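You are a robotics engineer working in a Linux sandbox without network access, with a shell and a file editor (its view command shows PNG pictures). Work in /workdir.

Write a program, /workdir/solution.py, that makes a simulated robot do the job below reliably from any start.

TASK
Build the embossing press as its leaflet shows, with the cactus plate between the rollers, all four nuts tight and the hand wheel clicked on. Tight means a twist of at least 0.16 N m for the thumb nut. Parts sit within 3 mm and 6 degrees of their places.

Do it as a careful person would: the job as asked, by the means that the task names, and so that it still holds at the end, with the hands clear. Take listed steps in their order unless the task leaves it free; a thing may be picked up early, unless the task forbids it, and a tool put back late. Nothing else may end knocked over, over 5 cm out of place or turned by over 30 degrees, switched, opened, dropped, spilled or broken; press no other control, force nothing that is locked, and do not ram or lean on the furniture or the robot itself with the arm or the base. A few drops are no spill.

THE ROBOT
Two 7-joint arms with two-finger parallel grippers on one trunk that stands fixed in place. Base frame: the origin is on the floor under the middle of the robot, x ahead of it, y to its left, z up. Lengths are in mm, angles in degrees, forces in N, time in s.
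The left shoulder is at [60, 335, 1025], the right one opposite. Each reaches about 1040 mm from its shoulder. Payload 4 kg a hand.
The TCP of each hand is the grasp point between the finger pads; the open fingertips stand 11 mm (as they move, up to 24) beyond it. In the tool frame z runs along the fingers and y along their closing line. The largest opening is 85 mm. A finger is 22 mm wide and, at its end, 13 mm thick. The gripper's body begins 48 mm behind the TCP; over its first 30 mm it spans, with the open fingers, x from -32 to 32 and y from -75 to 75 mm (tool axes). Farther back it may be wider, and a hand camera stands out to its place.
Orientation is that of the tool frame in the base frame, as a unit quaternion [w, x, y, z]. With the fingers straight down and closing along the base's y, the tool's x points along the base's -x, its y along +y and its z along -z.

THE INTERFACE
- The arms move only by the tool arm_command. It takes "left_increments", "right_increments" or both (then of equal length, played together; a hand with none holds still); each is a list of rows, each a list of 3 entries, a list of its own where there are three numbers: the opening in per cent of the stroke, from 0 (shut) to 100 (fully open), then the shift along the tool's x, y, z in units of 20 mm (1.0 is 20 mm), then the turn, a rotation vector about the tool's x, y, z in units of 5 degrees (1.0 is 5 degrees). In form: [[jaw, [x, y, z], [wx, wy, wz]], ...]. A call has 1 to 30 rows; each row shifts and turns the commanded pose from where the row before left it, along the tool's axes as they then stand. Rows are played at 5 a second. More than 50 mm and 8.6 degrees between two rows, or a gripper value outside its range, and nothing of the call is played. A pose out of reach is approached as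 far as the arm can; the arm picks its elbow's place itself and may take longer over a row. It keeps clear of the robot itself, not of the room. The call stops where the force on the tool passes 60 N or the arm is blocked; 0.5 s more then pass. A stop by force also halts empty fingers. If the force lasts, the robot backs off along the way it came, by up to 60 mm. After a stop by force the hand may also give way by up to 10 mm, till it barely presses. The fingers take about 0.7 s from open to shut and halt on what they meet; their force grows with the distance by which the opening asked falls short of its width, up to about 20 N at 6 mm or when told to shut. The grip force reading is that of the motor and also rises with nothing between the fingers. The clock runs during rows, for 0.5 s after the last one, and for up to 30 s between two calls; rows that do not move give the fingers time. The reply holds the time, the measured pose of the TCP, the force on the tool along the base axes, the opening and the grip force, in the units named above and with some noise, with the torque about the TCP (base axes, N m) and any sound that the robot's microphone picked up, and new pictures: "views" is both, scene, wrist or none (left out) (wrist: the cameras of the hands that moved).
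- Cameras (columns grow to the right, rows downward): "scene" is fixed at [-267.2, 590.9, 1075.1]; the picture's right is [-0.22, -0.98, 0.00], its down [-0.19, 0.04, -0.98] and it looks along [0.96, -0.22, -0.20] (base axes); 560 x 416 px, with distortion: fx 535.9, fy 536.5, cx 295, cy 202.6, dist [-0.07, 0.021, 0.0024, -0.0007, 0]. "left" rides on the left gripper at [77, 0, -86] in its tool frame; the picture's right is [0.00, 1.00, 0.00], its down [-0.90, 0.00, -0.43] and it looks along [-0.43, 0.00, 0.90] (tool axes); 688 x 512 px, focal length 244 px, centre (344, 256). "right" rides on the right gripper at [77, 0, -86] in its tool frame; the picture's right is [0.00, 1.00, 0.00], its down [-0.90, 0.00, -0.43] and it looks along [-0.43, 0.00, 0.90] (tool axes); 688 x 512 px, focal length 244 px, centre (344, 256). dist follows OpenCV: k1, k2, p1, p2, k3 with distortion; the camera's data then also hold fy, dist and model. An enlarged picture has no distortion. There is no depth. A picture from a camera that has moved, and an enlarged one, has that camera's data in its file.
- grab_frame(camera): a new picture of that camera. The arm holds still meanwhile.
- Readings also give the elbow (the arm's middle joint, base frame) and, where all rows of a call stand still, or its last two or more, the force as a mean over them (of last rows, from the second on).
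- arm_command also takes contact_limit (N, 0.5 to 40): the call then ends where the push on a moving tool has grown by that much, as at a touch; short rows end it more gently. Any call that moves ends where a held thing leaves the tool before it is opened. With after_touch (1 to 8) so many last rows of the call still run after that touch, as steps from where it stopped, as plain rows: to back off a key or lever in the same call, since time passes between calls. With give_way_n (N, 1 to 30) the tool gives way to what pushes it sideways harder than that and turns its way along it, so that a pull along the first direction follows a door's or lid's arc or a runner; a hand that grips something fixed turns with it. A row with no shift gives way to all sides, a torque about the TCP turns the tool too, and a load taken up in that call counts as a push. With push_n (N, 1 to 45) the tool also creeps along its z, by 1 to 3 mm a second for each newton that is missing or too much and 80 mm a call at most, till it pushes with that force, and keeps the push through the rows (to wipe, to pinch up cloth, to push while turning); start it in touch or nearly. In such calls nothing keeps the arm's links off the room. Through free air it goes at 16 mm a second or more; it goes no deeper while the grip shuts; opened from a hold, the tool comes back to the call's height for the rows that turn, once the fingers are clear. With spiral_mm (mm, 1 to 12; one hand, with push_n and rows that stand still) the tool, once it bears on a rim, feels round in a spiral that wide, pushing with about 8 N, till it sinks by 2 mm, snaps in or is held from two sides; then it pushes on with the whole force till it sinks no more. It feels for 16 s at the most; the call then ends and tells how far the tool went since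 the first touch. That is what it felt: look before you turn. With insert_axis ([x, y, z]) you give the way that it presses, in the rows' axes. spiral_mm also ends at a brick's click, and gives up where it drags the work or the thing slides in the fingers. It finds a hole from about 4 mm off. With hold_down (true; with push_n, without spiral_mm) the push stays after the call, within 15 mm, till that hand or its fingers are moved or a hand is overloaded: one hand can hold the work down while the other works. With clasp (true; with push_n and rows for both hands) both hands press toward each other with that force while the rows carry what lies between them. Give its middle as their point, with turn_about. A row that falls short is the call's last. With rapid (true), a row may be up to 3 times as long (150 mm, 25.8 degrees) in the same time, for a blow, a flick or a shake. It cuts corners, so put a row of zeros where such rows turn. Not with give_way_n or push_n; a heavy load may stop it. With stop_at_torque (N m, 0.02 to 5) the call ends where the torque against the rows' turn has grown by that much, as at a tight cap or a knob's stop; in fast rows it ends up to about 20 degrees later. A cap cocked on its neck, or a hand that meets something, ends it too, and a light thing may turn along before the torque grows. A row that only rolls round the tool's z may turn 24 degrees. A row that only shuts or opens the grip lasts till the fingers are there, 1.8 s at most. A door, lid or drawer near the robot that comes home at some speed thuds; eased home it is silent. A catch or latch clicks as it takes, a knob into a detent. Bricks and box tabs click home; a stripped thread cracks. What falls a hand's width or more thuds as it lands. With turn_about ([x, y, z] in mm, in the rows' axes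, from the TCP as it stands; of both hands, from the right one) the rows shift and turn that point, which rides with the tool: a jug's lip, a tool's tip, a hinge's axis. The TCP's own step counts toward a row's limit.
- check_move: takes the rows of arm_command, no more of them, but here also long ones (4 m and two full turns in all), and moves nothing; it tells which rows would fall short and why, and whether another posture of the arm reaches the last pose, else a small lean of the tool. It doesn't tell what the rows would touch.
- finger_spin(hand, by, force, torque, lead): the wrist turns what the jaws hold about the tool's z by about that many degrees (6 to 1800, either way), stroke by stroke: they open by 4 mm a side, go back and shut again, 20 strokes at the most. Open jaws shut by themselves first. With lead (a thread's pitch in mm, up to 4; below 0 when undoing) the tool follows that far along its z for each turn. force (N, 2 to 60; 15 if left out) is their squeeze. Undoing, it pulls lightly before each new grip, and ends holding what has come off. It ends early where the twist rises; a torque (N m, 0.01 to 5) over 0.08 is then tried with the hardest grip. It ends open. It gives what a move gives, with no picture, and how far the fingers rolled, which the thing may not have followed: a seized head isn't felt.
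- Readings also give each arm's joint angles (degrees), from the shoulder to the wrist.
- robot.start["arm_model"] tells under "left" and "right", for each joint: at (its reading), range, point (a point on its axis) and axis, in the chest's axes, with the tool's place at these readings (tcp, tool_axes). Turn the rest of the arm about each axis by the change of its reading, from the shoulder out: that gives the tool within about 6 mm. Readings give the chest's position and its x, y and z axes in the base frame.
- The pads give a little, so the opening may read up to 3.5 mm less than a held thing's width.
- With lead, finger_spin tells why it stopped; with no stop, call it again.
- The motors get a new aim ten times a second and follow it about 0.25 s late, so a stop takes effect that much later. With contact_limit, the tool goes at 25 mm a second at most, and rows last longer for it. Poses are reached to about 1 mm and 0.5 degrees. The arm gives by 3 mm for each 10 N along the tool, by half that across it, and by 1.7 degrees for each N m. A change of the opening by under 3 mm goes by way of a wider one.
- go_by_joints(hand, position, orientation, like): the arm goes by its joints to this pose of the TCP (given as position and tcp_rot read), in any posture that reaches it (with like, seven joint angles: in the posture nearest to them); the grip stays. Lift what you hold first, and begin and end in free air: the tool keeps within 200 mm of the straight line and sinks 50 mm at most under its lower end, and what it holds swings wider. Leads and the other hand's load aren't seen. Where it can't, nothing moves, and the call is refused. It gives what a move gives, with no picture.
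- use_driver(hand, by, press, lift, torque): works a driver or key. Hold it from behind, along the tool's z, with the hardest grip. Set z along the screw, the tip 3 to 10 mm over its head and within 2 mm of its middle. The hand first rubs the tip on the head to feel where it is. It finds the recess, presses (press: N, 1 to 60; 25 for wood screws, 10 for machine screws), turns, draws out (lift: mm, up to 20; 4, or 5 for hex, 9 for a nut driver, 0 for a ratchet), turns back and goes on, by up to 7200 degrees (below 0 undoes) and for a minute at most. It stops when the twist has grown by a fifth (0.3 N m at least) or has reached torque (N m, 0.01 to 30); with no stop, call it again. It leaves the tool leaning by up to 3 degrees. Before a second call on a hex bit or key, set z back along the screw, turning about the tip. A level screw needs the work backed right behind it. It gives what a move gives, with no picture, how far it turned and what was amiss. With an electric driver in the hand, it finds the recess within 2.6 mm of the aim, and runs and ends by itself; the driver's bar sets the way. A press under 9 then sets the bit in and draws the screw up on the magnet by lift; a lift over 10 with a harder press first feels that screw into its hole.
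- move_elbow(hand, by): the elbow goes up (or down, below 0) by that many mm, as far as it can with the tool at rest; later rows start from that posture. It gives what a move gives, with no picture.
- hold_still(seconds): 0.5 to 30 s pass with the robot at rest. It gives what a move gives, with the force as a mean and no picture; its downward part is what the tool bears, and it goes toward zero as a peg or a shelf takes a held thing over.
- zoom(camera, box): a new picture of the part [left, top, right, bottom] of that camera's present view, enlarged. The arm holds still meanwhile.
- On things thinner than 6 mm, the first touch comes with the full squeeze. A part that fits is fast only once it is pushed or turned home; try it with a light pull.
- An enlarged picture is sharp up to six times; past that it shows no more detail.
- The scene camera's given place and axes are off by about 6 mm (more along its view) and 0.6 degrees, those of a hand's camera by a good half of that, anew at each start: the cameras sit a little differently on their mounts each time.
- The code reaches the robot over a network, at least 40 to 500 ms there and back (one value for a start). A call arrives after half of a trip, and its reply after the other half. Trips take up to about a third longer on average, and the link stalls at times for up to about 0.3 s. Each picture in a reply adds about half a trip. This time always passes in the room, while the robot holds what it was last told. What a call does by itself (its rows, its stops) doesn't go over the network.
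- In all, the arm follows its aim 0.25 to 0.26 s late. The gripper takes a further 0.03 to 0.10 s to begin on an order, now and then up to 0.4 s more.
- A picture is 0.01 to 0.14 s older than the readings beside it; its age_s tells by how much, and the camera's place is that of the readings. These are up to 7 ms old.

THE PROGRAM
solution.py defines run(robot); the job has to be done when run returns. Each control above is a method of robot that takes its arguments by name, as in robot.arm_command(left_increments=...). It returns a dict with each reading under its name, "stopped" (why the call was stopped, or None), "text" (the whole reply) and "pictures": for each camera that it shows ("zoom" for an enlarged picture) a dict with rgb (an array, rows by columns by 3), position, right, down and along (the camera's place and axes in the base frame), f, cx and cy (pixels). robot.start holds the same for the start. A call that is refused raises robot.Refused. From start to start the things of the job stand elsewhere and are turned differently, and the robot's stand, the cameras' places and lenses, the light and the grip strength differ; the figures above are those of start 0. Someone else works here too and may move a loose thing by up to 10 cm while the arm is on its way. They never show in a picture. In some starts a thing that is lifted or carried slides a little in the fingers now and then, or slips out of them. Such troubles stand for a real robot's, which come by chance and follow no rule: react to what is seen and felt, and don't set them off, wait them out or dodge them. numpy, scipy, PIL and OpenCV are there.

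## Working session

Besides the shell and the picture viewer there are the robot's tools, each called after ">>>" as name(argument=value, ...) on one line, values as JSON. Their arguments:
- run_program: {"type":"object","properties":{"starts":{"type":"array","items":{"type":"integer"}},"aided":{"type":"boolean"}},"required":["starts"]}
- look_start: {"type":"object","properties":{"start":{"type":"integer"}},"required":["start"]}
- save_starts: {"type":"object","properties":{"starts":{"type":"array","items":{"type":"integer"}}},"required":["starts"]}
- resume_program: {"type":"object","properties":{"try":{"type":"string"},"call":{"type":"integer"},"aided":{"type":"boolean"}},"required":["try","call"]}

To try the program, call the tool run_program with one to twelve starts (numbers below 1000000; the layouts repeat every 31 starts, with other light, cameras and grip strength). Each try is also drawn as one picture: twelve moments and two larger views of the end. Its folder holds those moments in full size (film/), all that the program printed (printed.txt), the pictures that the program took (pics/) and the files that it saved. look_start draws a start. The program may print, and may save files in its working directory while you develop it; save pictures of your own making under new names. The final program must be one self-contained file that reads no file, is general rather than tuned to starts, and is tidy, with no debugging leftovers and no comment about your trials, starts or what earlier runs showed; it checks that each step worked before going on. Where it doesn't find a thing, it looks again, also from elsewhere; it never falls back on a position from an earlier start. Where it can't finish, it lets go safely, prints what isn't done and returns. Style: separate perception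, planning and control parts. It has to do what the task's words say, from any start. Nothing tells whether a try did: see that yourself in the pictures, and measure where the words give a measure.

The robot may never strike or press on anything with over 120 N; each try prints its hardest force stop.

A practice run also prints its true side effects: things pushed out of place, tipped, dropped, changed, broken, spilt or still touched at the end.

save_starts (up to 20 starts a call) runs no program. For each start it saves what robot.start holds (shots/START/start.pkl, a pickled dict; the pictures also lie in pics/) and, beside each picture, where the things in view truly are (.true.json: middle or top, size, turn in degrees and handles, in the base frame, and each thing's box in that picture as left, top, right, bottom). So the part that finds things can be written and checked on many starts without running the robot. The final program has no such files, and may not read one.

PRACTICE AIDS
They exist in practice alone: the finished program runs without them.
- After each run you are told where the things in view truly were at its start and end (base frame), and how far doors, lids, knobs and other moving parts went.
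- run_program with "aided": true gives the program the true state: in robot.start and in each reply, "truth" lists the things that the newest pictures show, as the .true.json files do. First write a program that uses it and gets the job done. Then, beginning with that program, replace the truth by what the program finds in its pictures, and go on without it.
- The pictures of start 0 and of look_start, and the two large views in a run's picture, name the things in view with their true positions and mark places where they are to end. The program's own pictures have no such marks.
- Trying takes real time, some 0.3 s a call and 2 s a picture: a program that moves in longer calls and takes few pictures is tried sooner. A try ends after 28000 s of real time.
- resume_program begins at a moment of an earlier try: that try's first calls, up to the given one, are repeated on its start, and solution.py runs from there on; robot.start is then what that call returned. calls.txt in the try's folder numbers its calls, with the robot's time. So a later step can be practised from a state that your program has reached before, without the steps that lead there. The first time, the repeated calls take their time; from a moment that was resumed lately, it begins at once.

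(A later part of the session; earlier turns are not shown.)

```bash
cd /workdir; cat dev/s.py; grep -n "STEP\|PRINT\|TRANSFER\|STAGING" runs/026_start184/log.txt | cut -c1-220 | head -30
```

```text
import sys,glob,re
run=sys.argv[1]; d=sorted(glob.glob(f'/workdir/runs/{run}' if '_' in run else f'/workdir/runs/*_start{run}'))[-1]
L=open(d+'/log.txt').read().split('\n'); pat=sys.argv[2] if len(sys.argv)>2 else None; lim=int(sys.argv[3]) if len(sys.argv)>3 else 60
on=pat is None; n=0; out=[]
for l in L:
    m=re.match(r'#(\d+) (\w+)',l)
    if m:
        n=int(m[1]); x=re.search(r' j6 [-\d.]+ (.+)$',l)
        if not x: continue
        t=x[1].replace('; the commanded pose is now the measured one','')
        t=re.sub(r'( \| )?stops so far.*?\d N','',t).strip()
        if not t or 'changed by as much as was asked' in t and 'heard' not in t: continue
        if re.fullmatch(r'stopped: contact.*|.*touch.*',t) and 'heard' not in t and 'left the' not in t and m[2]=='arm_command' and len(t)<120: continue
        l=f'{m[2]} {t}'
    if l.startswith('STEP') and pat: on=bool(re.search(pat,l))
    if not on or l.startswith(('   seed','   new','   review','route','press','Trace','  ')) and not l.startswith('   slid') or not l: continue
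    l=re.sub(r'-?\d+\.\d{3,}',lambda m:f'{float(m[0]):.2f}',l).replace('-0.0 ','0 ').replace('.0 ',' ').replace('.0]',']')
    out.append(f'{n} {l}'[:230])
print('\n'.join(out[:lim]))
167:STEP lower back block 21
176:TRANSFER right [-0.0 0.0 27.0 180.0 0.0 180.0] [289.1 -73.7 43.0 179.1 0.0 180.0] [-0.0 40.0 53.0 180.0 0.0 180.0] [ 0.  0. 30.] 35 35 10.056014672142341
191:PRINT lower back block: the right arm was stopped on its way
192:STEP lower back block 35
257:STAGING bearing block right [0.0 0.0 32.4 90.0 0.0 180.0] [-1.4 -79.3 48.4 90.1 -0.0 179.9] [-61.0 -93.0 48.4 120.0 0.0 180.0] 44 33.66281369117645
278:STEP lower back block 65
290:TRANSFER right [-0.0 0.0 27.0 180.0 0.0 180.0] [193.6 -17.3 43.0 83.4 -0.0 -179.9] [-0.0 40.0 53.0 180.0 0.0 180.0] [ 0.  0. 30.] 35 35 7.704640499301627
322:STEP lower front block 89
335:STAGING bearing block right [-22.2 0.0 17.0 0.0 -52.5 180.0] [155.8 4.5 36.2 -39.3 37.6 -180.0] [216.8 -42.9 33.0 -30.0 -52.5 180.0] 35 60.494813994702305
356:STEP lower front block 108
369:TRANSFER right [-0.0 0.0 28.0 180.0 0.0 180.0] [236.0 -54.0 44.0 149.4 0.0 180.0] [-0.0 -40.0 54.0 180.0 0.0 180.0] [ 0.  0. 30.] 35 35 10.842178580952485
401:STEP steel roller 131
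411:TRANSFER right [0.0 -0.0 -20.6 90.0 0.0 0.0] [-193.6 -5.5 41.6 101.7 0.3 180.0] [-0.0 -0.0 57.1 90.0 0.0 180.0] [ 0.  0. 30.] 42 35 5.209015824093898
421:PRINT steel roller: the steel roller didn't come up
422:STEP steel roller 142
532:TRANSFER right [0.0 -0.0 -20.6 90.0 0.0 0.0] [-192.8 -5.6 41.4 103.1 -0.1 180.0] [-0.0 -0.0 57.1 90.0 0.0 180.0] [ 0.  0. 30.] 42 35 35.04354481065591
563:STEP upper back block 174
575:TRANSFER right [-0.0 0.0 20.0 180.0 0.0 180.0] [-60.2 -92.3 36.0 29.9 -0.1 180.0] [-0.0 40.0 78.0 180.0 0.0 180.0] [ 0.  0. 30.] 35 35 8.544117688371689
606:STEP upper front block 199
616:TRANSFER right [-0.0 0.0 20.0 180.0 0.0 180.0] [-120.4 -74.1 36.0 92.0 -0.1 179.9] [-0.0 -40.0 78.0 180.0 0.0 180.0] [ 0.  0. 30.] 35 35 7.080086310749823
632:PRINT upper front block: the right arm was stopped on its way
633:STEP upper front block 215
924:PRINT upper front block: no bearing block can be found
925:STEP upper front block 271
1054:PRINT upper front block: no bearing block can be found
1055:STEP upper front block 295
1177:PRINT upper front block: no bearing block can be found
1178:STEP upper front block 319
1314:PRINT upper front block: no bearing block can be found
1315:STEP upper front block 343
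```

```bash
cd /workdir; grep -n "STEP\|PRINT\|STAGING\|DRAG" runs/026_start163/log.txt | cut -c1-220 | tail -22
```

```text
145:STEP lower back block 22
186:STEP lower front block 45
227:STEP steel roller 67
266:STEP upper back block 89
307:STEP upper front block 112
347:STEP right feed table 135
356:STAGING feed table right [0.0 -1.6 -12.0 -90.0 -7.5 0.0] [287.5 -83.1 15.1 69.2 7.4 179.9] [182.8 -43.6 15.0 60.0 7.5 180.0] 85.4 49.9581310953705
375:STEP right feed table 152
414:STEP left feed table 174
475:STEP cactus plate 202
517:STEP black roller 226
557:STEP back cap bar 249
566:STAGING cap bar right [-13.3 0.0 -24.9 180.0 -7.5 0.0] [318.4 24.8 29.7 -115.5 7.3 -171.8] [176.0 -46.7 29.9 90.0 7.5 180.0] 36.0 60.48849853620841
583:PRINT back cap bar: the right arm was stopped on its way
584:STEP back cap bar 265
664:DRAG cap bar right [232.5 -52.5 42.9 89.1 13.0 172.4] [ 0. 30.  0.]
673:STEP back cap bar 284
718:STEP front cap bar 311
730:DRAG cap bar right [229.3 -50.0 42.9 89.1 13.0 172.4] [ 0. 30.  0.]
```

```bash
cd /workdir; sed -n '176,200p;616,640p' runs/026_start184/log.txt | cut -c1-330; echo; sed -n '566,590p;650,735p' runs/026_start163/log.txt | grep -v "seed\|review" | cut -c1-300
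```

```text
TRANSFER right [-0.0 0.0 27.0 180.0 0.0 180.0] [289.1 -73.7 43.0 179.1 0.0 180.0] [-0.0 40.0 53.0 180.0 0.0 180.0] [ 0.  0. 30.] 35 35 10.056014672142341
route [289.1 -73.7 85.0 179.1 0.0 180.0]
#26 go_by_joints {'hand': 'right'} t=110.8 r3.4 c51 [561.4, -439.6, 825.3] F[-0.2, 0.5, -0.5] T[0.0, -0.03, 0.0] gap 85.0 j7 101.3 j6 48.9 
#27 zoom {} t=None r1.1 c51  
hover [289.1 -72.8 15.9 179.1 0.3 0.0] 0.9368953277631118 121 (0.910251472425854, 0.2288625019914671)
#28 arm_command {'right_increments': 3} t=113.2 r0.7 c51 [562.0, -438.8, 817.5] F[-0.2, 0.0, -0.2] T[0.01, 0.0, 0.01] gap 35.0 j7 101.2 j6 48.1 
#29 arm_command {'right_increments': 9, 'contact_limit': 6} t=116.1 r1.0 c51 [563.4, -440.0, 781.9] F[-0.7, 0.3, 0.3] T[-0.02, 0.02, 0.01] gap 35.0 j7 101.0 j6 43.5 
#30 arm_command {'right_increments': 2} t=117.7 r0.8 c51 [563.3, -439.8, 781.6] F[-0.4, 0.7, -0.2] T[0.0, 0.01, 0.0] gap 18.7 j7 100.6 j6 42.9 
#31 arm_command {'right_increments': 2} t=119.1 r1.3 c51 [563.3, -439.8, 781.6] F[-0.4, -0.2, 0.0] T[-0.03, -0.02, 0.0] gap 18.7 j7 100.6 j6 42.9 
#32 arm_command {'right_increments': 5} t=121.0 r1.6 c51 [561.6, -437.9, 813.6] F[0.4, -0.2, -1.3] T[0.0, -0.01, -0.01] gap 18.7 j7 100.4 j6 46.9 
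#33 zoom {} t=None r1.1 c51  
in hand [0.4 0.1 0.0 -0.5 -0.0 -0.6] 0.9092973384422882 81
route [289.0 -72.8 157.9 179.1 0.3 -180.0] [-0.4 39.6 157.9 -179.5 -0.0 179.4] [-0.4 39.6 126.9 -179.5 -0.0 179.4]
#34 go_by_joints {'hand': 'right'} t=124.6 r2.0 c52 [562.2, -439.3, 898.4] F[0.3, 0.3, -1.1] T[-0.02, 0.0, -0.05] gap 18.7 j7 100.6 j6 59.5 
#35 go_by_joints {'hand': 'right'} t=127.7 r2.1 c52 [675.0, -148.4, 898.1] F[-0.3, 1.0, -0.9] T[0.01, -0.03, 0.0] gap 0.0 j7 73.3 j6 75.7 heard: thud | stopped (right hand): the held thing left the tool; the commanded pose is now the measured one
PRINT lower back block: the right arm was stopped on its way
STEP lower back block 35
#36 arm_command {'right_increments': 2} t=129.7 r0.8 c52 [675.0, -148.6, 898.1] F[-0.1, -0.4, -0.1] T[-0.03, 0.03, 0.0] gap 85.3 j7 73.3 j6 75.7 
route [65.3 24.5 247.0 167.0 -5.6 180.0]
#37 go_by_joints {'hand': 'right'} t=131.8 r0.8 c52 [659.6, -215.4, 987.9] F[0.8, 0.6, 0.6] T[0.03, 0.03, 0.01] gap 85.3 j7 69.2 j6 81.3 
#38 zoom {} t=None r1.2 c52  
   review bearing block [-122.2 -75.1 16.0 -87.7 -0.0 -0.0] 0.82 0.75 [0.81]
   review bearing block [-2.5 -80.7 16.0 178.9 0.0 0.0] 0.73 0.91 [0.85]
   seed bearing block [382. 511.] 0 0.6 0.26
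   seed bearing block [382. 511.] 0 0.71 0.32
TRANSFER right [-0.0 0.0 20.0 180.0 0.0 180.0] [-120.4 -74.1 36.0 92.0 -0.1 179.9] [-0.0 -40.0 78.0 180.0 0.0 180.0] [ 0.  0. 30.] 35 35 7.080086310749823
route [-41.3 -130.4 103.0 -152.4 10.0 177.5] [-120.5 -74.1 78.0 92.0 -0.1 179.9]
#205 go_by_joints {'hand': 'right'} t=562.5 r1.2 c178 [505.2, -108.6, 844.2] F[0.5, 0.4, -0.8] T[-0.01, 0.01, -0.01] gap 85.0 j7 74.8 j6 46.8 
#206 go_by_joints {'hand': 'right'} t=568.9 r2.5 c178 [560.3, -28.5, 818.2] F[0.2, -0.1, 0.4] T[-0.01, -0.01, 0.0] gap 85.0 j7 -29.1 j6 57.1 
#207 zoom {} t=None r1.0 c178  
hover [-120.1 -75.4 15.8 -87.8 -0.1 -0.0] 0.9370089822604862 120 (1.3953256978710493, 0.2605068889879928)
#208 arm_command {'right_increments': 3} t=571.3 r0.8 c178 [561.2, -29.6, 809.8] F[-0.3, 0.3, -0.3] T[0.01, 0.01, 0.0] gap 34.9 j7 -29.0 j6 55.9 
#209 arm_command {'right_increments': 9, 'contact_limit': 6} t=574.1 r1.1 c178 [559.8, -28.2, 775.9] F[0.5, 0.4, 0.3] T[-0.01, 0.0, -0.02] gap 34.9 j7 -29.1 j6 52.0 
#210 arm_command {'right_increments': 2} t=575.8 r1.0 c178 [559.8, -28.1, 775.9] F[0.0, 0.1, 0.3] T[0.01, 0.01, 0.03] gap 19.0 j7 -29.1 j6 51.9 
#211 arm_command {'right_increments': 2} t=577.2 r1.2 c178 [559.8, -28.2, 775.9] F[0.6, 0.6, 0.7] T[0.02, -0.02, 0.0] gap 19.0 j7 -29.1 j6 51.9 
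#212 arm_command {'right_increments': 5} t=579.2 r1.5 c178 [559.6, -29.2, 806.3] F[-0.8, 0.5, -0.2] T[-0.03, 0.01, -0.02] gap 19.0 j7 -29.1 j6 55.4 
#213 zoom {} t=None r1.3 c178  
in hand [-0.2 0.3 -0.1 -0.0 -0.3 -0.1] 0.9310077667884947 63
route [-120.1 -75.4 150.8 92.2 0.1 -180.0] [0.3 -40.3 150.8 -180.0 -0.3 179.9] [0.3 -40.3 120.0 -180.0 -0.3 179.9]
#214 go_by_joints {'hand': 'right'} t=582.2 r1.8 c178 [559.8, -28.3, 890.6] F[0.1, 0.5, -1.2] T[0.01, -0.02, -0.03] gap 19.0 j7 -29.0 j6 66.6 
#215 go_by_joints {'hand': 'right'} t=585.7 r2.2 c178 [578.5, -81.6, 889.7] F[0.7, -0.7, 0.9] T[0.08, 0.04, -0.01] gap 0.0 j7 13.8 j6 65.6 heard: thud, thud, thud | stopped (right hand): the held thing left the tool; the commanded pose is now the measured one
PRINT upper front block: the right arm was stopped on its way
STEP upper front block 215
#216 arm_command {'right_increments': 2} t=587.8 r0.8 c178 [577.8, -81.2, 890.7] F[-0.1, -0.7, 0.0] T[0.03, 0.03, -0.01] gap 85.2 j7 13.8 j6 65.7 
route [-25.7 -98.9 249.2 87.2 0.9 -169.9]
#217 go_by_joints {'hand': 'right'} t=590.6 r1.1 c179 [535.3, -124.9, 989.7] F[0.1, -0.8, -0.2] T[-0.03, 0.01, 0.03] gap 85.2 j7 -16.9 j6 68.8 
#218 zoom {} t=None r1.1 c179  
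   seed bearing block [  0. 205.] 0 0.29 None
   review feed table [106.1 -54.9 11.5 -83.9 -0.3 -0.7] 0.88 0.9 [0.85]
   seed cap bar [  9. 227.] 0 0.61 0.17

STAGING cap bar right [-13.3 0.0 -24.9 180.0 -7.5 0.0] [318.4 24.8 29.7 -115.5 7.3 -171.8] [176.0 -46.7 29.9 90.0 7.5 180.0] 36.0 60.48849853620841
route [310.7 22.5 70.9 -115.5 7.3 -171.8]
#254 go_by_joints {'hand': 'right'} t=571.8 r7.6 c105 [209.7, -719.7, 811.4] F[0.1, 0.0, -0.1] T[0.02, 0.01, 0.03] gap 84.7 j7 151.1 j6 27.3 
#255 zoom {} t=None r1.1 c105  
hover [327.9 35.4 4.9 -101.4 -0.0 0.3] 0.9452592639531249 123 (0.6352188799361547, 0.3130234982262365)
#256 arm_command {'right_increments': 3} t=573.8 r0.8 c105 [208.7, -723.1, 802.4] F[0.1, 0.1, -0.1] T[-0.01, -0.03, -0.02] gap 36.1 j7 150.2 j6 25.8 
#257 arm_command {'right_increments': 9, 'contact_limit': 6} t=576.4 r1.1 c105 [206.4, -728.5, 767.8] F[0.5, 0.3, 0.2] T[-0.03, 0.01, -0.01] gap 36.1 j7 148.2 j6 20.1 
#258 arm_command {'right_increments': 2} t=577.8 r0.8 c105 [206.7, -728.4, 769.1] F[0.7, -0.2, 0.0] T[-0.04, -0.03, 0.01] gap 28.9 j7 148.3 j6 20.2 
#259 arm_command {'right_increments': 2} t=579.2 r0.9 c105 [206.7, -728.4, 769.0] F[-0.3, -0.3, -0.1] T[0.0, 0.02, -0.01] gap 22.8 j7 148.3 j6 20.2 
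#260 arm_command {'right_increments': 2} t=580.7 r0.8 c105 [206.6, -726.3, 768.9] F[-0.1, -0.3, -0.2] T[0.01, 0.0, -0.02] gap 16.3 j7 148.2 j6 20.1 
#261 arm_command {'right_increments': 2} t=582.1 r0.9 c105 [206.6, -726.3, 768.9] F[-0.6, -0.4, 0.2] T[0.01, -0.01, -0.01] gap 16.3 j7 148.2 j6 20.1 
#262 arm_command {'right_increments': 2} t=583.3 r0.8 c105 [206.6, -726.3, 768.9] F[-0.3, 0.7, 0.1] T[-0.01, -0.02, -0.03] gap 16.3 j7 148.2 j6 20.1 
#263 arm_command {'right_increments': 5} t=585.1 r1.1 c105 [205.1, -728.5, 798.9] F[0.2, 0.8, 0.5] T[-0.05, 0.03, 0.01] gap 16.3 j7 152.5 j6 25.1 
#264 zoom {} t=None r1.1 c105  
in hand [0.1 0.0 0.2 -0.5 0.1 1.0] 0.8574407970132831 60
route [176.7 -46.7 59.4 89.7 7.4 -179.0]
#265 go_by_joints {'hand': 'right'} t=591.9 r3.7 c105 [245.0, -611.3, 796.9] F[0.6, 0.5, -0.3] T[-0.04, 0.01, -0.01] gap 0.0 j7 40.8 j6 36.2 stopped (right hand): the held thing left the tool; the commanded pose is now the measured one
PRINT back cap bar: the right arm was stopped on its way
STEP back cap bar 265
#266 arm_command {'right_increments': 2} t=593.9 r0.9 c105 [244.9, -612.4, 796.3] F[-0.5, 0.0, 0.1] T[0.01, -0.05, 0.0] gap 84.7 j7 40.8 j6 36.2 
route [224.0 -21.2 255.7 -172.8 6.4 -178.5]
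#267 go_by_joints {'hand': 'right'} t=598.1 r1.7 c105 [240.1, -627.6, 995.3] F[0.3, -0.6, -0.7] T[0.01, 0.0, 0.02] gap 84.7 j7 101.9 j6 64.1 
#268 zoom {} t=None r1.0 c105  
press [1.0 -0.1 -0.0 -0.2 0.0 0.0] 0.8497040511188512 103
SEAT black roller [-0.5 -0.3 0.8 0.1 -0.0 0.3] 0.8731730572611829 81
press [0.5 -0.6 0.3 -0.1 -0.1 0.0] 0.8138084408936248 179
SEAT black roller [-1.0 -1.5 -1.1 -0.0 -0.0 -1.1] 0.8154552934165589 82
press [0.8 1.0 -0.5 0.1 0.0 0.1] 0.781807830433139 186
SEAT black roller [-0.0 0.1 -0.5 0.1 -0.0 1.2] 0.7823737705176632 72
route [280.7 -112.0 118.5 127.0 2.4 -180.0]
#275 go_by_joints {'hand': 'right'} t=615.6 r3.2 c110 [134.5, -603.0, 858.8] F[-0.1, 0.6, 1.5] T[-0.01, -0.02, -0.04] gap 84.7 j7 61.9 j6 34.6 
#276 zoom {} t=None r1.2 c110  
route [307.6 34.8 82.6 163.4 2.8 -174.5]
#277 go_by_joints {'hand': 'right'} t=618.8 r1.2 c110 [221.2, -726.9, 822.7] F[0.4, 0.1, 0.0] T[-0.02, 0.0, -0.03] gap 84.7 j7 90.2 j6 47.1 
#278 zoom {} t=None r1.0 c110  
inspected [231.8 -48.6 8.0 -28.6 0.0 90.0] 0.9185446191706679
DRAG cap bar right [232.5 -52.5 42.9 89.1 13.0 172.4] [ 0. 30.  0.]
#279 arm_command {'right_increments': 2} t=651.1 r21.2 c810 [221.2, -726.9, 823.1] F[-1.6, 0.8, -0.2] T[-0.05, -0.04, 0.01] gap 0.0 j7 90.1 j6 47.1 
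route [232.5 -52.5 72.9 89.1 13.0 172.4]
#280 go_by_joints {'hand': 'right'} t=656.9 r5.0 c810 [211.9, -612.3, 813.0] F[-0.4, -0.8, -0.5] T[0.02, -0.04, -0.02] gap 0.0 j7 -3.1 j6 43.1 
#281 arm_command {'right_increments': 16, 'contact_limit': 3} t=660.9 r3.5 c810 [214.4, -610.8, 783.0] F[-0.3, 0.7, 0.0] T[0.06, 0.06, 0.02] gap 0.0 j7 -4.4 j6 37.8 stopped in row 16 (right hand): the force on the tool changed by as much as was asked; the commanded pose now lies on the row's line, a
#282 arm_command {'right_increments': 10, 'push_n': 4, 'insert_axis': [0.22180145557368317, -0.12788847581006538, 0.9666688430172836]} t=663.7 r2.8 c810 [233.1, -632.7, 776.6] F[-1.0, -0.7, 0.4] T[0.0, -0.05, 0.01] gap 0.0 j7 -3.8 j6 40.6 
dragged [ 2.28 28.71 -6.4 ] [ 1.2  -0.21  0.4 ]
#283 arm_command {'right_increments': 4} t=665.3 r2.1 c810 [233.7, -630.9, 807.2] F[0.0, 0.0, 0.3] T[-0.02, 0.0, 0.03] gap 0.0 j7 -2.7 j6 45.3 
#284 arm_command {'right_increments': 2} t=667.4 r1.5 c810 [233.7, -631.0, 807.1] F[-0.6, -0.1, -0.1] T[-0.01, -0.03, -0.03] gap 84.7 j7 -2.7 j6 45.3 
STEP back cap bar 284
route [232.5 -23.1 151.6 89.3 12.8 172.5] [120.0 -40.0 151.6 89.3 12.8 172.5] [-349.2 179.0 151.6 127.0 -13.6 180.0] [-349.2 179.0 96.5 127.0 -13.6 180.0]
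#285 go_by_joints {'hand': 'right'} t=669.8 r1.8 c810 [233.9, -633.5, 892.1] F[0.0, 0.1, 0.3] T[0.0, 0.0, 0.0] gap 84.7 j7 0.8 j6 59.3 
#286 go_by_joints {'hand': 'right'} t=671.6 r1.7 c810 [300.2, -540.5, 890.7] F[-0.4, -0.2, 0.3] T[-0.01, 0.01, 0.01] gap 84.7 j7 -12.2 j6 59.7 
#287 go_by_joints {'hand': 'right'} t=675.5 r2.5 c810 [786.9, -363.3, 890.5] F[0.5, -0.2, 0.2] T[-0.02, 0.01, 0.0] gap 84.7 j7 -7.1 j6 64.2 
#288 go_by_joints {'hand': 'right'} t=676.8 r1.4 c810 [786.5, -363.8, 835.3] F[0.1, 0.2, 0.0] T[0.04, -0.01, -0.02] gap 84.7 j7 -7.4 j6 56.9 
#289 zoom {} t=None r1.1 c810  
route [-290.6 151.7 73.0 80.5 -2.2 -173.4]
#290 go_by_joints {'hand': 'right'} t=680.5 r2.6 c811 [726.3, -385.7, 812.7] F[0.1, 0.2, 1.0] T[0.01, -0.02, 0.0] gap 84.7 j7 -45.4 j6 57.4 
#291 zoom {} t=None r1.1 c811  
inspected [-381.6 221.8 5.1 -84.4 -0.1 0.1] 0.9451779882750247
TRANSFER right [-26.2 0.0 -23.2 0.0 15.0 0.0] [-379.1 195.8 28.4 95.7 -14.9 179.9] [26.2 40.0 103.2 180.0 -15.0 180.0] [ 0.  0. 30.] 25 32 53.49991251837152
route [-378.1 185.0 69.0 95.7 -14.9 179.9]
#292 go_by_joints {'hand': 'right'} t=684.3 r2.5 c812 [813.0, -347.6, 808.8] F[-2.8, -0.1, 2.1] T[0.04, -0.03, 0.05] gap 84.7 j7 -46.0 j6 64.5 
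#293 zoom {} t=None r1.3 c812  
hover [-381.6 221.6 5.0 -84.2 -0.1 0.1] 0.9346710288155797 88 (0.30723843772505544, 0.19208065295519436)
#294 arm_command {'right_increments': 3} t=686.4 r1.7 c812 [812.4, -348.1, 801.7] F[-0.2, -0.4, -0.1] T[0.01, 0.01, -0.03] gap 25.0 j7 -45.4 j6 63.9 
#295 arm_command {'right_increments': 9, 'contact_limit': 6} t=689.4 r2.2 c812 [819.7, -355.0, 768.5] F[-0.3, -0.1, 0.6] T[0.01, -0.01, 0.0] gap 25.0 j7 -45.1 j6 62.4 stopped in row 9 (right hand): the force on the tool changed by as much as was asked; the commanded pose now lies on the row's line, 
#296 arm_command {'right_increments': 2} t=691.0 r1.5 c812 [819.1, -355.1, 771.3] F[0.3, -0.5, 0.6] T[0.02, 0.0, 0.01] gap 15.9 j7 -45.1 j6 62.3 
#297 arm_command {'right_increments': 2} t=692.3 r1.8 c812 [819.2, -355.1, 771.5] F[0.1, -0.3, 0.2] T[0.02, 0.04, 0.0] gap 15.9 j7 -45.1 j6 62.3 
#298 arm_command {'right_increments': 5} t=694.1 r2.0 c812 [819.6, -353.9, 799.9] F[0.8, 0.1, -0.7] T[0.01, 0.02, 0.03] gap 15.9 j7 -44.4 j6 65.5 
#299 zoom {} t=None r1.4 c812  
   slid [1.3 -0.2 2.9 -0.0 -1.0 -0.0] 0.9232803949793384 64 firm 0.895695380830297 64
in hand [1.3 -0.2 2.9 -0.0 -1.0 -0.0] 0.9232803949793384 64
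route [-375.9 193.1 188.5 96.1 -14.9 -180.0] [-260.0 -40.0 188.5 96.1 -14.9 -180.0] [28.0 40.2 188.5 180.0 -16.0 -180.0] [28.0 40.2 132.9 180.0 -16.0 -180.0]
#300 go_by_joints {'hand': 'right'} t=697.9 r5.0 c814 [816.2, -355.2, 927.8] F[-0.2, -0.2, -1.4] T[-0.04, 0.04, 0.03] gap 15.9 j7 -40.9 j6 84.0 
#301 go_by_joints {'hand': 'right'} t=702.2 r5.9 c814 [569.5, -272.8, 929.2] F[-0.2, -0.2, -0.7] T[0.01, 0.03, -0.01] gap 15.9 j7 -61.2 j6 49.6 
#302 go_by_joints {'hand': 'right'} t=711.2 r15.5 c814 [423.2, -532.8, 927.8] F[-1.1, -0.5, -1.0] T[-0.03, 0.0, 0.02] gap 15.9 j7 98.0 j6 53.1 
#303 go_by_joints {'hand': 'right'} t=712.6 r2.1 c814 [422.3, -531.9, 871.6] F[-0.2, -0.3, -0.1] T[0.0, 0.05, 0.0] gap 15.9 j7 102.0 j6 43.6 
#304 zoom {} t=None r1.4 c814  
in hand [0.0 -0.1 -0.1 0.0 0.1 -0.0] 0.9203329454042329 64
press [0.6 -0.5 -0.2 -0.1 0.1 0.2] 0.7730786228031115 62
#305 arm_command {'right_increments': 1, 'contact_limit': 6} t=714.3 r1.7 c814 [420.8, -532.6, 872.4] F[-0.5, -0.2, 0.9] T[0.02, 0.04, 0.02] gap 15.9 j7 102.1 j6 43.6 
#306 arm_command {'right_increments': 13, 'contact_limit': 6} t=718.0 r4.9 c814 [421.4, -532.3, 846.3] F[-0.7, -0.4, 0.7] T[-0.06, 0.05, 0.02] gap 15.9 j7 104.2 j6 39.0 stopped in row 13 (right hand): the force on the tool changed by as much as was asked; the commanded pose now lies on the row's lin
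inserted 1.495663150207534 [-0.1 -1.1 -1.5 0.3 0.1 -0.0] [ 0.78 -0.21  0.7 ]
#307 zoom {} t=None r1.3 c814  
in hand [0.1 0.0 0.1 0.1 0.1 0.0] 0.9187460629488391 51
to go 1.381010147013427
#308 arm_command {'right_increments': 2} t=719.9 r1.5 c814 [421.4, -532.3, 846.3] F[0.1, -0.6, -0.9] T[0.01, -0.01, 0.02] gap 32.4 j7 104.2 j6 39.0 
#309 arm_command {'right_increments': 6} t=722.0 r1.8 c814 [414.0, -542.2, 885.3] F[-0.4, -0.8, 0.0] T[0.0, 0.02, -0.05] gap 32.4 j7 102.5 j6 46.1 
#310 arm_command {'right_increments': 2} t=723.6 r0.9 c814 [412.8, -541.2, 885.4] F[-0.4, -0.2, 0.0] T[0.0, 0.01, 0.0] gap 85.4 j7 102.5 j6 46.1 
#311 zoom {} t=None r1.2 c814  
press [0.1 -1.2 0.8 0.1 0.1 0.1] 0.8054015547726063 68
SEAT back cap bar [0.9 -0.3 0.1 -0.4 -0.5 -0.1] 0.9278491108913285 77
STEP front cap bar 311
route [314.0 -10.0 118.4 -173.0 2.4 -180.0]
#312 go_by_joints {'hand': 'right'} t=726.6 r1.7 c814 [184.0, -701.5, 859.1] F[0.5, -0.2, 0.0] T[0.04, 0.01, -0.02] gap 85.4 j7 119.7 j6 39.8 
#313 zoom {} t=None r1.3 c814  
route [249.8 95.0 75.9 -159.5 -2.2 -173.4]
#314 go_by_joints {'hand': 'right'} t=729.1 r1.8 c814 [305.3, -727.1, 815.3] F[-0.7, 0.6, 0.6] T[-0.02, -0.03, -0.01] gap 85.4 j7 120.6 j6 52.9 
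#315 zoom {} t=None r1.2 c814  
   new cap bar [228.6 -46.1 8.0 -28.5 0.0 90.0] 0.92
inspected [228.6 -46.1 8.0 -28.5 0.0 90.0] 0.9213112391422453
DRAG cap bar right [229.3 -50.0 42.9 89.1 13.0 172.4] [ 0. 30.  0.]
Traceback (most recent call last):
  File "solution.py", line 2784, in run
    try: _run(_Log(robot))
         ~~~~^^^^^^^^^^^^^
  File "solution.py", line 2735, in run
```

```bash
cd /workdir; cat src/40_planning.py
```

```text
# ======================================================================================
# Planning: reach, clearance and paths
# ======================================================================================

UPPER_ARM, FOREARM, HAND = 421.0, 314.4, 309.5
JOINT_RADIUS = 62.0
LIFT = 30.0
WALLS = np.array([[-1, 0, 0, BENCH_RIGHT - 4], [0, -1, 0, BENCH_BACK - 4]])


def links(shoulder, joints):
    """The poses of the elbow, the wrist and the tool at these joint angles."""
    azimuth, lean, swivel, flex, twist, bend, roll = joints
    elbow = shoulder @ turn(Z, azimuth) @ turn(Y, lean) @ turn(Z, swivel) @ shift(z=UPPER_ARM)
    wrist = elbow @ turn(Y, flex) @ shift(z=FOREARM) @ turn(Z, twist)
    return elbow, wrist, wrist @ turn(Y, bend) @ shift(z=HAND) @ turn(Z, 180 + roll)


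class Posture:
    """How an arm stands, elbow up, with its tool at a pose or at each of a stack of poses.

    spare tells how far it is from its nearest limit; below 0 the pose is out of reach.
    """

    def __init__(self, shoulder, tool):
        tool = inverse(shoulder) @ tool
        fingers = tool[..., :3, 2]
        wrist = tool[..., :3, 3] - HAND * fingers
        stretch, azimuth = np.linalg.norm(wrist, axis=-1), heading(wrist)
        along = (UPPER_ARM ** 2 - FOREARM ** 2 + stretch ** 2) / (2 * stretch)
        lean = angle(wrist, Z) - np.degrees(np.arccos(np.minimum(along / UPPER_ARM, 1)))
        elbow = UPPER_ARM * (np.sin(np.radians(lean))[..., None] * level(azimuth) + np.cos(np.radians(lean))[..., None] * Z)
        forearm, sideways = unit(wrist - elbow), level(azimuth + 90)
        twist = arctan(dot(fingers, sideways), dot(fingers, np.cross(sideways, forearm)))
        bend = angle(forearm, fingers)
        self.roll = -arctan(dot(forearm, tool[..., :3, 1]), dot(forearm, tool[..., :3, 0]))
        self.joints = np.stack([azimuth, lean, 0 * lean, angle(elbow, forearm), twist, bend, self.roll], -1)
        self.spare = np.min([(729 - stretch) / 2.6, (stretch - 290) / 2, 111 - bend, bend - 20, 125 - abs(twist),
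                             163 - abs(self.roll), 120 - abs(azimuth)], 0)


class Obstacles:
    """What a hand has to keep clear of: the walls, and things given by points on their surfaces."""

    def __init__(self, clouds):
        points = np.vstack([np.zeros((0, 3)), *clouds])
        self.points = points[points[:, 2].argsort()]
        self.heights = self.points[:, 2].copy()

    def near(self, point, radius, above=-np.inf):
        return Obstacles([self.points[(np.linalg.norm(self.points - point, axis=1) < radius) & (self.heights > above)]])

    def clearance(self, tool, boxes, limit):
        """The least distance, up to a limit, from boxes given in the tool's axes to a thing or a wall."""
        places, halves = (np.array(column) for column in zip(*boxes))
        centres, axes = places[:, :3, 3], places[:, :3, :3]
        planes = np.vstack([WALLS, (0, 0, 1, 0)]) @ tool
        gaps = (planes[:, 3] + centres @ planes[:, :3].T - (abs(planes[:, :3] @ axes) * halves[:, None]).sum(2)).min(0)
        extents = (abs(axes) * halves[:, None]).sum(2) + limit
        local = apply(inverse(tool), self.points[self.heights.searchsorted(gaps[-1] - limit):])
        for k, (low, high) in enumerate(zip((centres - extents).min(0), (centres + extents).max(0))):
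            local = local[(local[:, k] > low) & (local[:, k] < high)]
        box, point = np.nonzero((abs(local - centres[:, None]) < extents[:, None]).all(2))
        beyond = abs(np.einsum("ij,ijk->ik", local[point] - centres[box], axes[box])) - halves[box]
        distances = np.linalg.norm(np.maximum(beyond, 0), axis=1) + np.minimum(beyond.max(1), 0)
        return float(min(gaps[:-1].min(), distances.min(initial=limit)))


def height_over_bench(tool, boxes):
    """How far the lowest of the boxes is above the bench, for a tool pose or a stack of them."""
    up = tool[..., 2, :3]
    return tool[..., 2, 3] + np.min([up @ place[:3, 3] - abs(up @ place[:3, :3]) @ half for place, half in boxes], 0)


def bones(shoulder, joints):
    """Points along an arm, from its shoulder to its tool."""
    points = [link[:3, 3] for link in (shoulder, *links(shoulder, joints))]
    return np.vstack([np.linspace(a, b, 6) for a, b in itertools.pairwise(points)])


def arm_room(arm, joints):
    """How clear an arm's elbow and wrist are of the walls, and its links of the trunk and the resting arm."""
    points = bones(arm.shoulder, joints)
    walls = (points[[5, 11]] @ WALLS[:, :3].T + WALLS[:, 3]).min() - JOINT_RADIUS
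    return min(walls, np.linalg.norm(points[:, None] - arm.beside, axis=2).min() - 2 * JOINT_RADIUS)


def held_box(kind, hold):
    """A box round a thing in the hand; hold is the thing's pose in the tool's axes."""
    low, high = kind.shape.corners.min(0), kind.shape.corners.max(0)
    return hold @ pose((low + high) / 2), (high - low) / 2


def lift_for(thing, obstacles):
    """The straight move that lifts a thing clear: upward, and aslant where something overhangs it."""
    def room(way):
        box = [held_box(thing.kind, np.eye(4))]
        return min(above.clearance(moved(thing.place, share * way), box, 4.0) for share in np.linspace(0.25, 1, 7))

    above = obstacles.near(thing.position, thing.kind.radius + 60, thing.position[2] + 3)
    ways = [LIFT * Z] + [LIFT * Z + aside * level(a) for aside in (7, 14, 24) for a in range(0, 360, 45)]
    return max(ways, key=lambda way: room(way) - 0.06 * length(way[:2]))


@dataclass
class Stop:
    """A pose of the tool on a route, with the arm's joint angles there."""
    tool: np.ndarray
    joints: np.ndarray


class Routes:
    """Finds a clear way for an arm to a goal, as low as may be, as a list of poses for moves by the joints.

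    Near an end that has less room than the margin, so much room is enough. A load is kept over the bench.
    """

    MARGIN = 12.0
    OPEN_AIR = np.array([0, -70, 200])

    def __init__(self, arm, goal, obstacles):
        self.arm, self.shoulder, self.boxes, self.obstacles = arm, arm.shoulder, arm.boxes, obstacles
        self.ends = Stop(arm.aim, arm.joints), Stop(goal, Posture(arm.shoulder, goal).joints)
        self.brink = min(BENCH_FRONT + 40, arm.aim[1, 3] - 20, goal[1, 3] - 20) if arm.load else -np.inf
        self.needs = [self.room(end) - 1.5 for end in self.ends]

    def first(self):
        """The first clear way, or None."""
        goal, hand = self.ends[1].tool, hand_boxes(round(self.arm.gap))
        if min(height_over_bench(goal, hand), self.obstacles.clearance(goal, hand, 1)) < -2:
            return None
        for tight, tools in itertools.product((80, np.inf), self.plain()):
            stops = [self.stop(tool) for tool in tools if min(difference(tool, end.tool)[0] for end in self.ends) > 5]
            way = [self.ends[0], *stops, self.ends[1]]
            if all(stops) and all(self.passable(*leg, tight) for leg in itertools.pairwise(way)):
                return [stop.tool for stop in way[1:]]
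        way = self.explored()
        return way and [stop.tool for stop in self.shortened(way)[1:]]

    def stop(self, tool):
        posture = Posture(self.shoulder, tool)
        return Stop(tool, posture.joints) if posture.spare > -2 else None

    def room(self, stop):
        return min(self.obstacles.clearance(stop.tool, self.boxes, self.MARGIN + 3),
                   height_over_bench(stop.tool, self.boxes), arm_room(self.arm, stop.joints))

    def passable(self, a, b, tight=np.inf):
        """Whether the joints can swing evenly from one stop to the other. The ends are tight within a distance."""
        errors = [stop.tool[:3, 3] - links(self.shoulder, stop.joints)[2][:3, 3] for stop in (a, b)]
        count = int(max(abs(b.joints - a.joints).max() / 6, difference(a.tool, b.tool)[0] / 14)) + 2
        for share in sorted(np.arange(1, count + 1) / count, key=lambda share: round(share * count) % 4):
            joints = a.joints + share * (b.joints - a.joints)
            tool = moved(links(self.shoulder, joints)[2], errors[0] + share * (errors[1] - errors[0]))
            needs = [need for end, need in zip(self.ends, self.needs) if length((tool - end.tool)[:3, 3]) < tight]
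            sinks = tool[2, 3] < min(a.tool[2, 3], b.tool[2, 3]) - 45
            if sinks or tool[1, 3] < self.brink or self.room(Stop(tool, joints)) < min([self.MARGIN, *needs]):
                return False
        return True

    def lifted(self, tool, height):
        """The pose raised to a height, and drawn in as far as the arm's reach needs."""
        tool = moved(tool, max(0.0, height - tool[2, 3]) * Z)
        inward = unit((self.shoulder - tool)[:3, 3] * [1, 1, 0])
        return moved(tool, 2.8 * max(0.0, 2 - Posture(self.shoulder, tool).spare) * inward)

    def plain(self):
        """Yields the poses between the ends of the plain ways: straight, lifted, and along the bench's front."""
        start, goal = (end.tool for end in self.ends)
        yield []
        for height in min(start[2, 3], goal[2, 3]) + np.array([25, 50, 85, 130, 190, 260]):
            first, last = self.lifted(start, height), self.lifted(goal, height)
            yield from ([first], [last], [first, last])
            out, back = (pose((np.clip(tool[0, 3], -260, 120), -40, height), tool[:3, :3]) for tool in (start, goal))
            for middle in ([out], [back], [out, back]):
                yield from (middle, [first, *middle, last])

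    def explored(self):
        """A way made of short steps that grow at random from both ends toward open air till two meet, or None."""
        random = np.random.default_rng(0)
        trees = [[[end]] for end in self.ends]
        for side in (0, 1) * 200:
            own, other = trees[side], trees[1 - side][-1]
            way = own[-1 - int(len(own) * random.random() ** 4)]
            tool = way[-1].tool
            step = 25 * unit(self.OPEN_AIR - tool[:3, 3]) + random.normal(0, 20, 3)
            stop = self.stop(pose(tool[:3, 3] + step, rotation(random.normal(0, 6, 3)) @ tool[:3, :3]))
            if stop and self.passable(way[-1], stop):
                own.append([*way, stop])
                if self.passable(stop, other[-1]):
                    return other + own[-1][::-1] if side else own[-1] + other[::-1]
        return None

    def shortened(self, way):
        if len(way) < 3:
            return way
        farthest = next((k for k in range(len(way) - 1, 1, -1) if self.passable(way[0], way[k], 250)), 1)
        return way[:1] + self.shortened(way[farthest:])


@functools.cache
def glances():
    """Directions from a camera to its target, each with tool axes that show the target above the fingers."""
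    sights = [-Z] + [rotation(slant * level(a)) @ -Z for slant in (12, 24, 36, 48) for a in range(0, 360, 30)]
    turns = [CAMERA[:3, :3] @ rotation(bearing * Y) @ rotation(elevation * X)
             for elevation, bearing in ((28, 0), (20, 0), (12, 0), (15, 30), (15, -30))]
    found = [(sight, pointing(sight, level(azimuth + 7)) @ rotation(90 * Z) @ camera.T)
             for sight in sights for azimuth in range(0, 360, 20) for camera in turns]
    return tuple(np.array(column) for column in zip(*found))


def viewpoints(arm, points, distance, obstacles, hidden, earlier=(), wish=None):
    """Yields tool poses from which the hand's camera sees the points, the most fitting first.

    hidden tells what share of the points things hide from an eye. The camera keeps away from the
    lines of sight of the earlier eyes. wish adds a cost for tool poses and their postures.
    """
    target = points.mean(0)
    sights, axes = glances()
    tools = pose(target - distance * sights - axes @ CAMERA[:3, 3], axes)
    cameras, posture = tools @ CAMERA, Posture(arm.shoulder, tools)
    right, down, depth = np.moveaxis((points - cameras[:, None, :3, 3]) @ cameras[:, :3, :3], 2, 0)
    lost = ((down > 0.09 * depth) | (down < -depth) | (abs(right) > 1.35 * depth)).mean(1)
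    cost = (200 * lost + 0.6 * angle(sights, -Z) + 0.3 * angle(axes[:, :, 2], -Z) + 2 * np.maximum(0, 12 - posture.spare)
            + abs(posture.joints - arm.joints).max(1) / 5 + (wish(tools, posture) if wish else 0))
    for eye in earlier:
        cost += 3 * np.maximum(0, 32 - angle(sights, unit(target - eye)))
    distinct, which = np.unique(sights, axis=0, return_inverse=True)
    cost += 150 * np.array([hidden(points, target - distance * sight) for sight in distinct])[which.ravel()]
    boxes = hand_boxes(FULL_GAP)
    usable = np.nonzero((posture.spare > 3) & (height_over_bench(tools, boxes) > 35))[0]
    for k in usable[cost[usable].argsort()][:600]:
        if arm_room(arm, posture.joints[k]) > 20 and obstacles.clearance(tools[k], boxes, 20) >= 20:
            yield tools[k]


def parking_poses(arm):
    """Poses that keep an idle arm out of the other's way, the most fitting first."""
    rated = []
    for azimuth in range(-70, 41, 10):
        direction = level(azimuth * arm.outward)
        tool = arm.shoulder @ pose(310 * direction + 60 * Z, pointing(-Z, direction))
        rated.append((-Obstacles([]).clearance(tool, hand_boxes(FULL_GAP), 110) - 0.2 * azimuth, azimuth, tool))
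    return [tool for _, _, tool in sorted(rated)]


def rest_of_robot(other):
    """Points on the trunk and on the other arm at its rest."""
    trunk = apply(other.base, np.linspace((0, 0, 900), (0, 0, 1400), 8))
    return np.vstack([trunk, bones(other.shoulder, Posture(other.shoulder, parking_poses(other)[0]).joints)])
```

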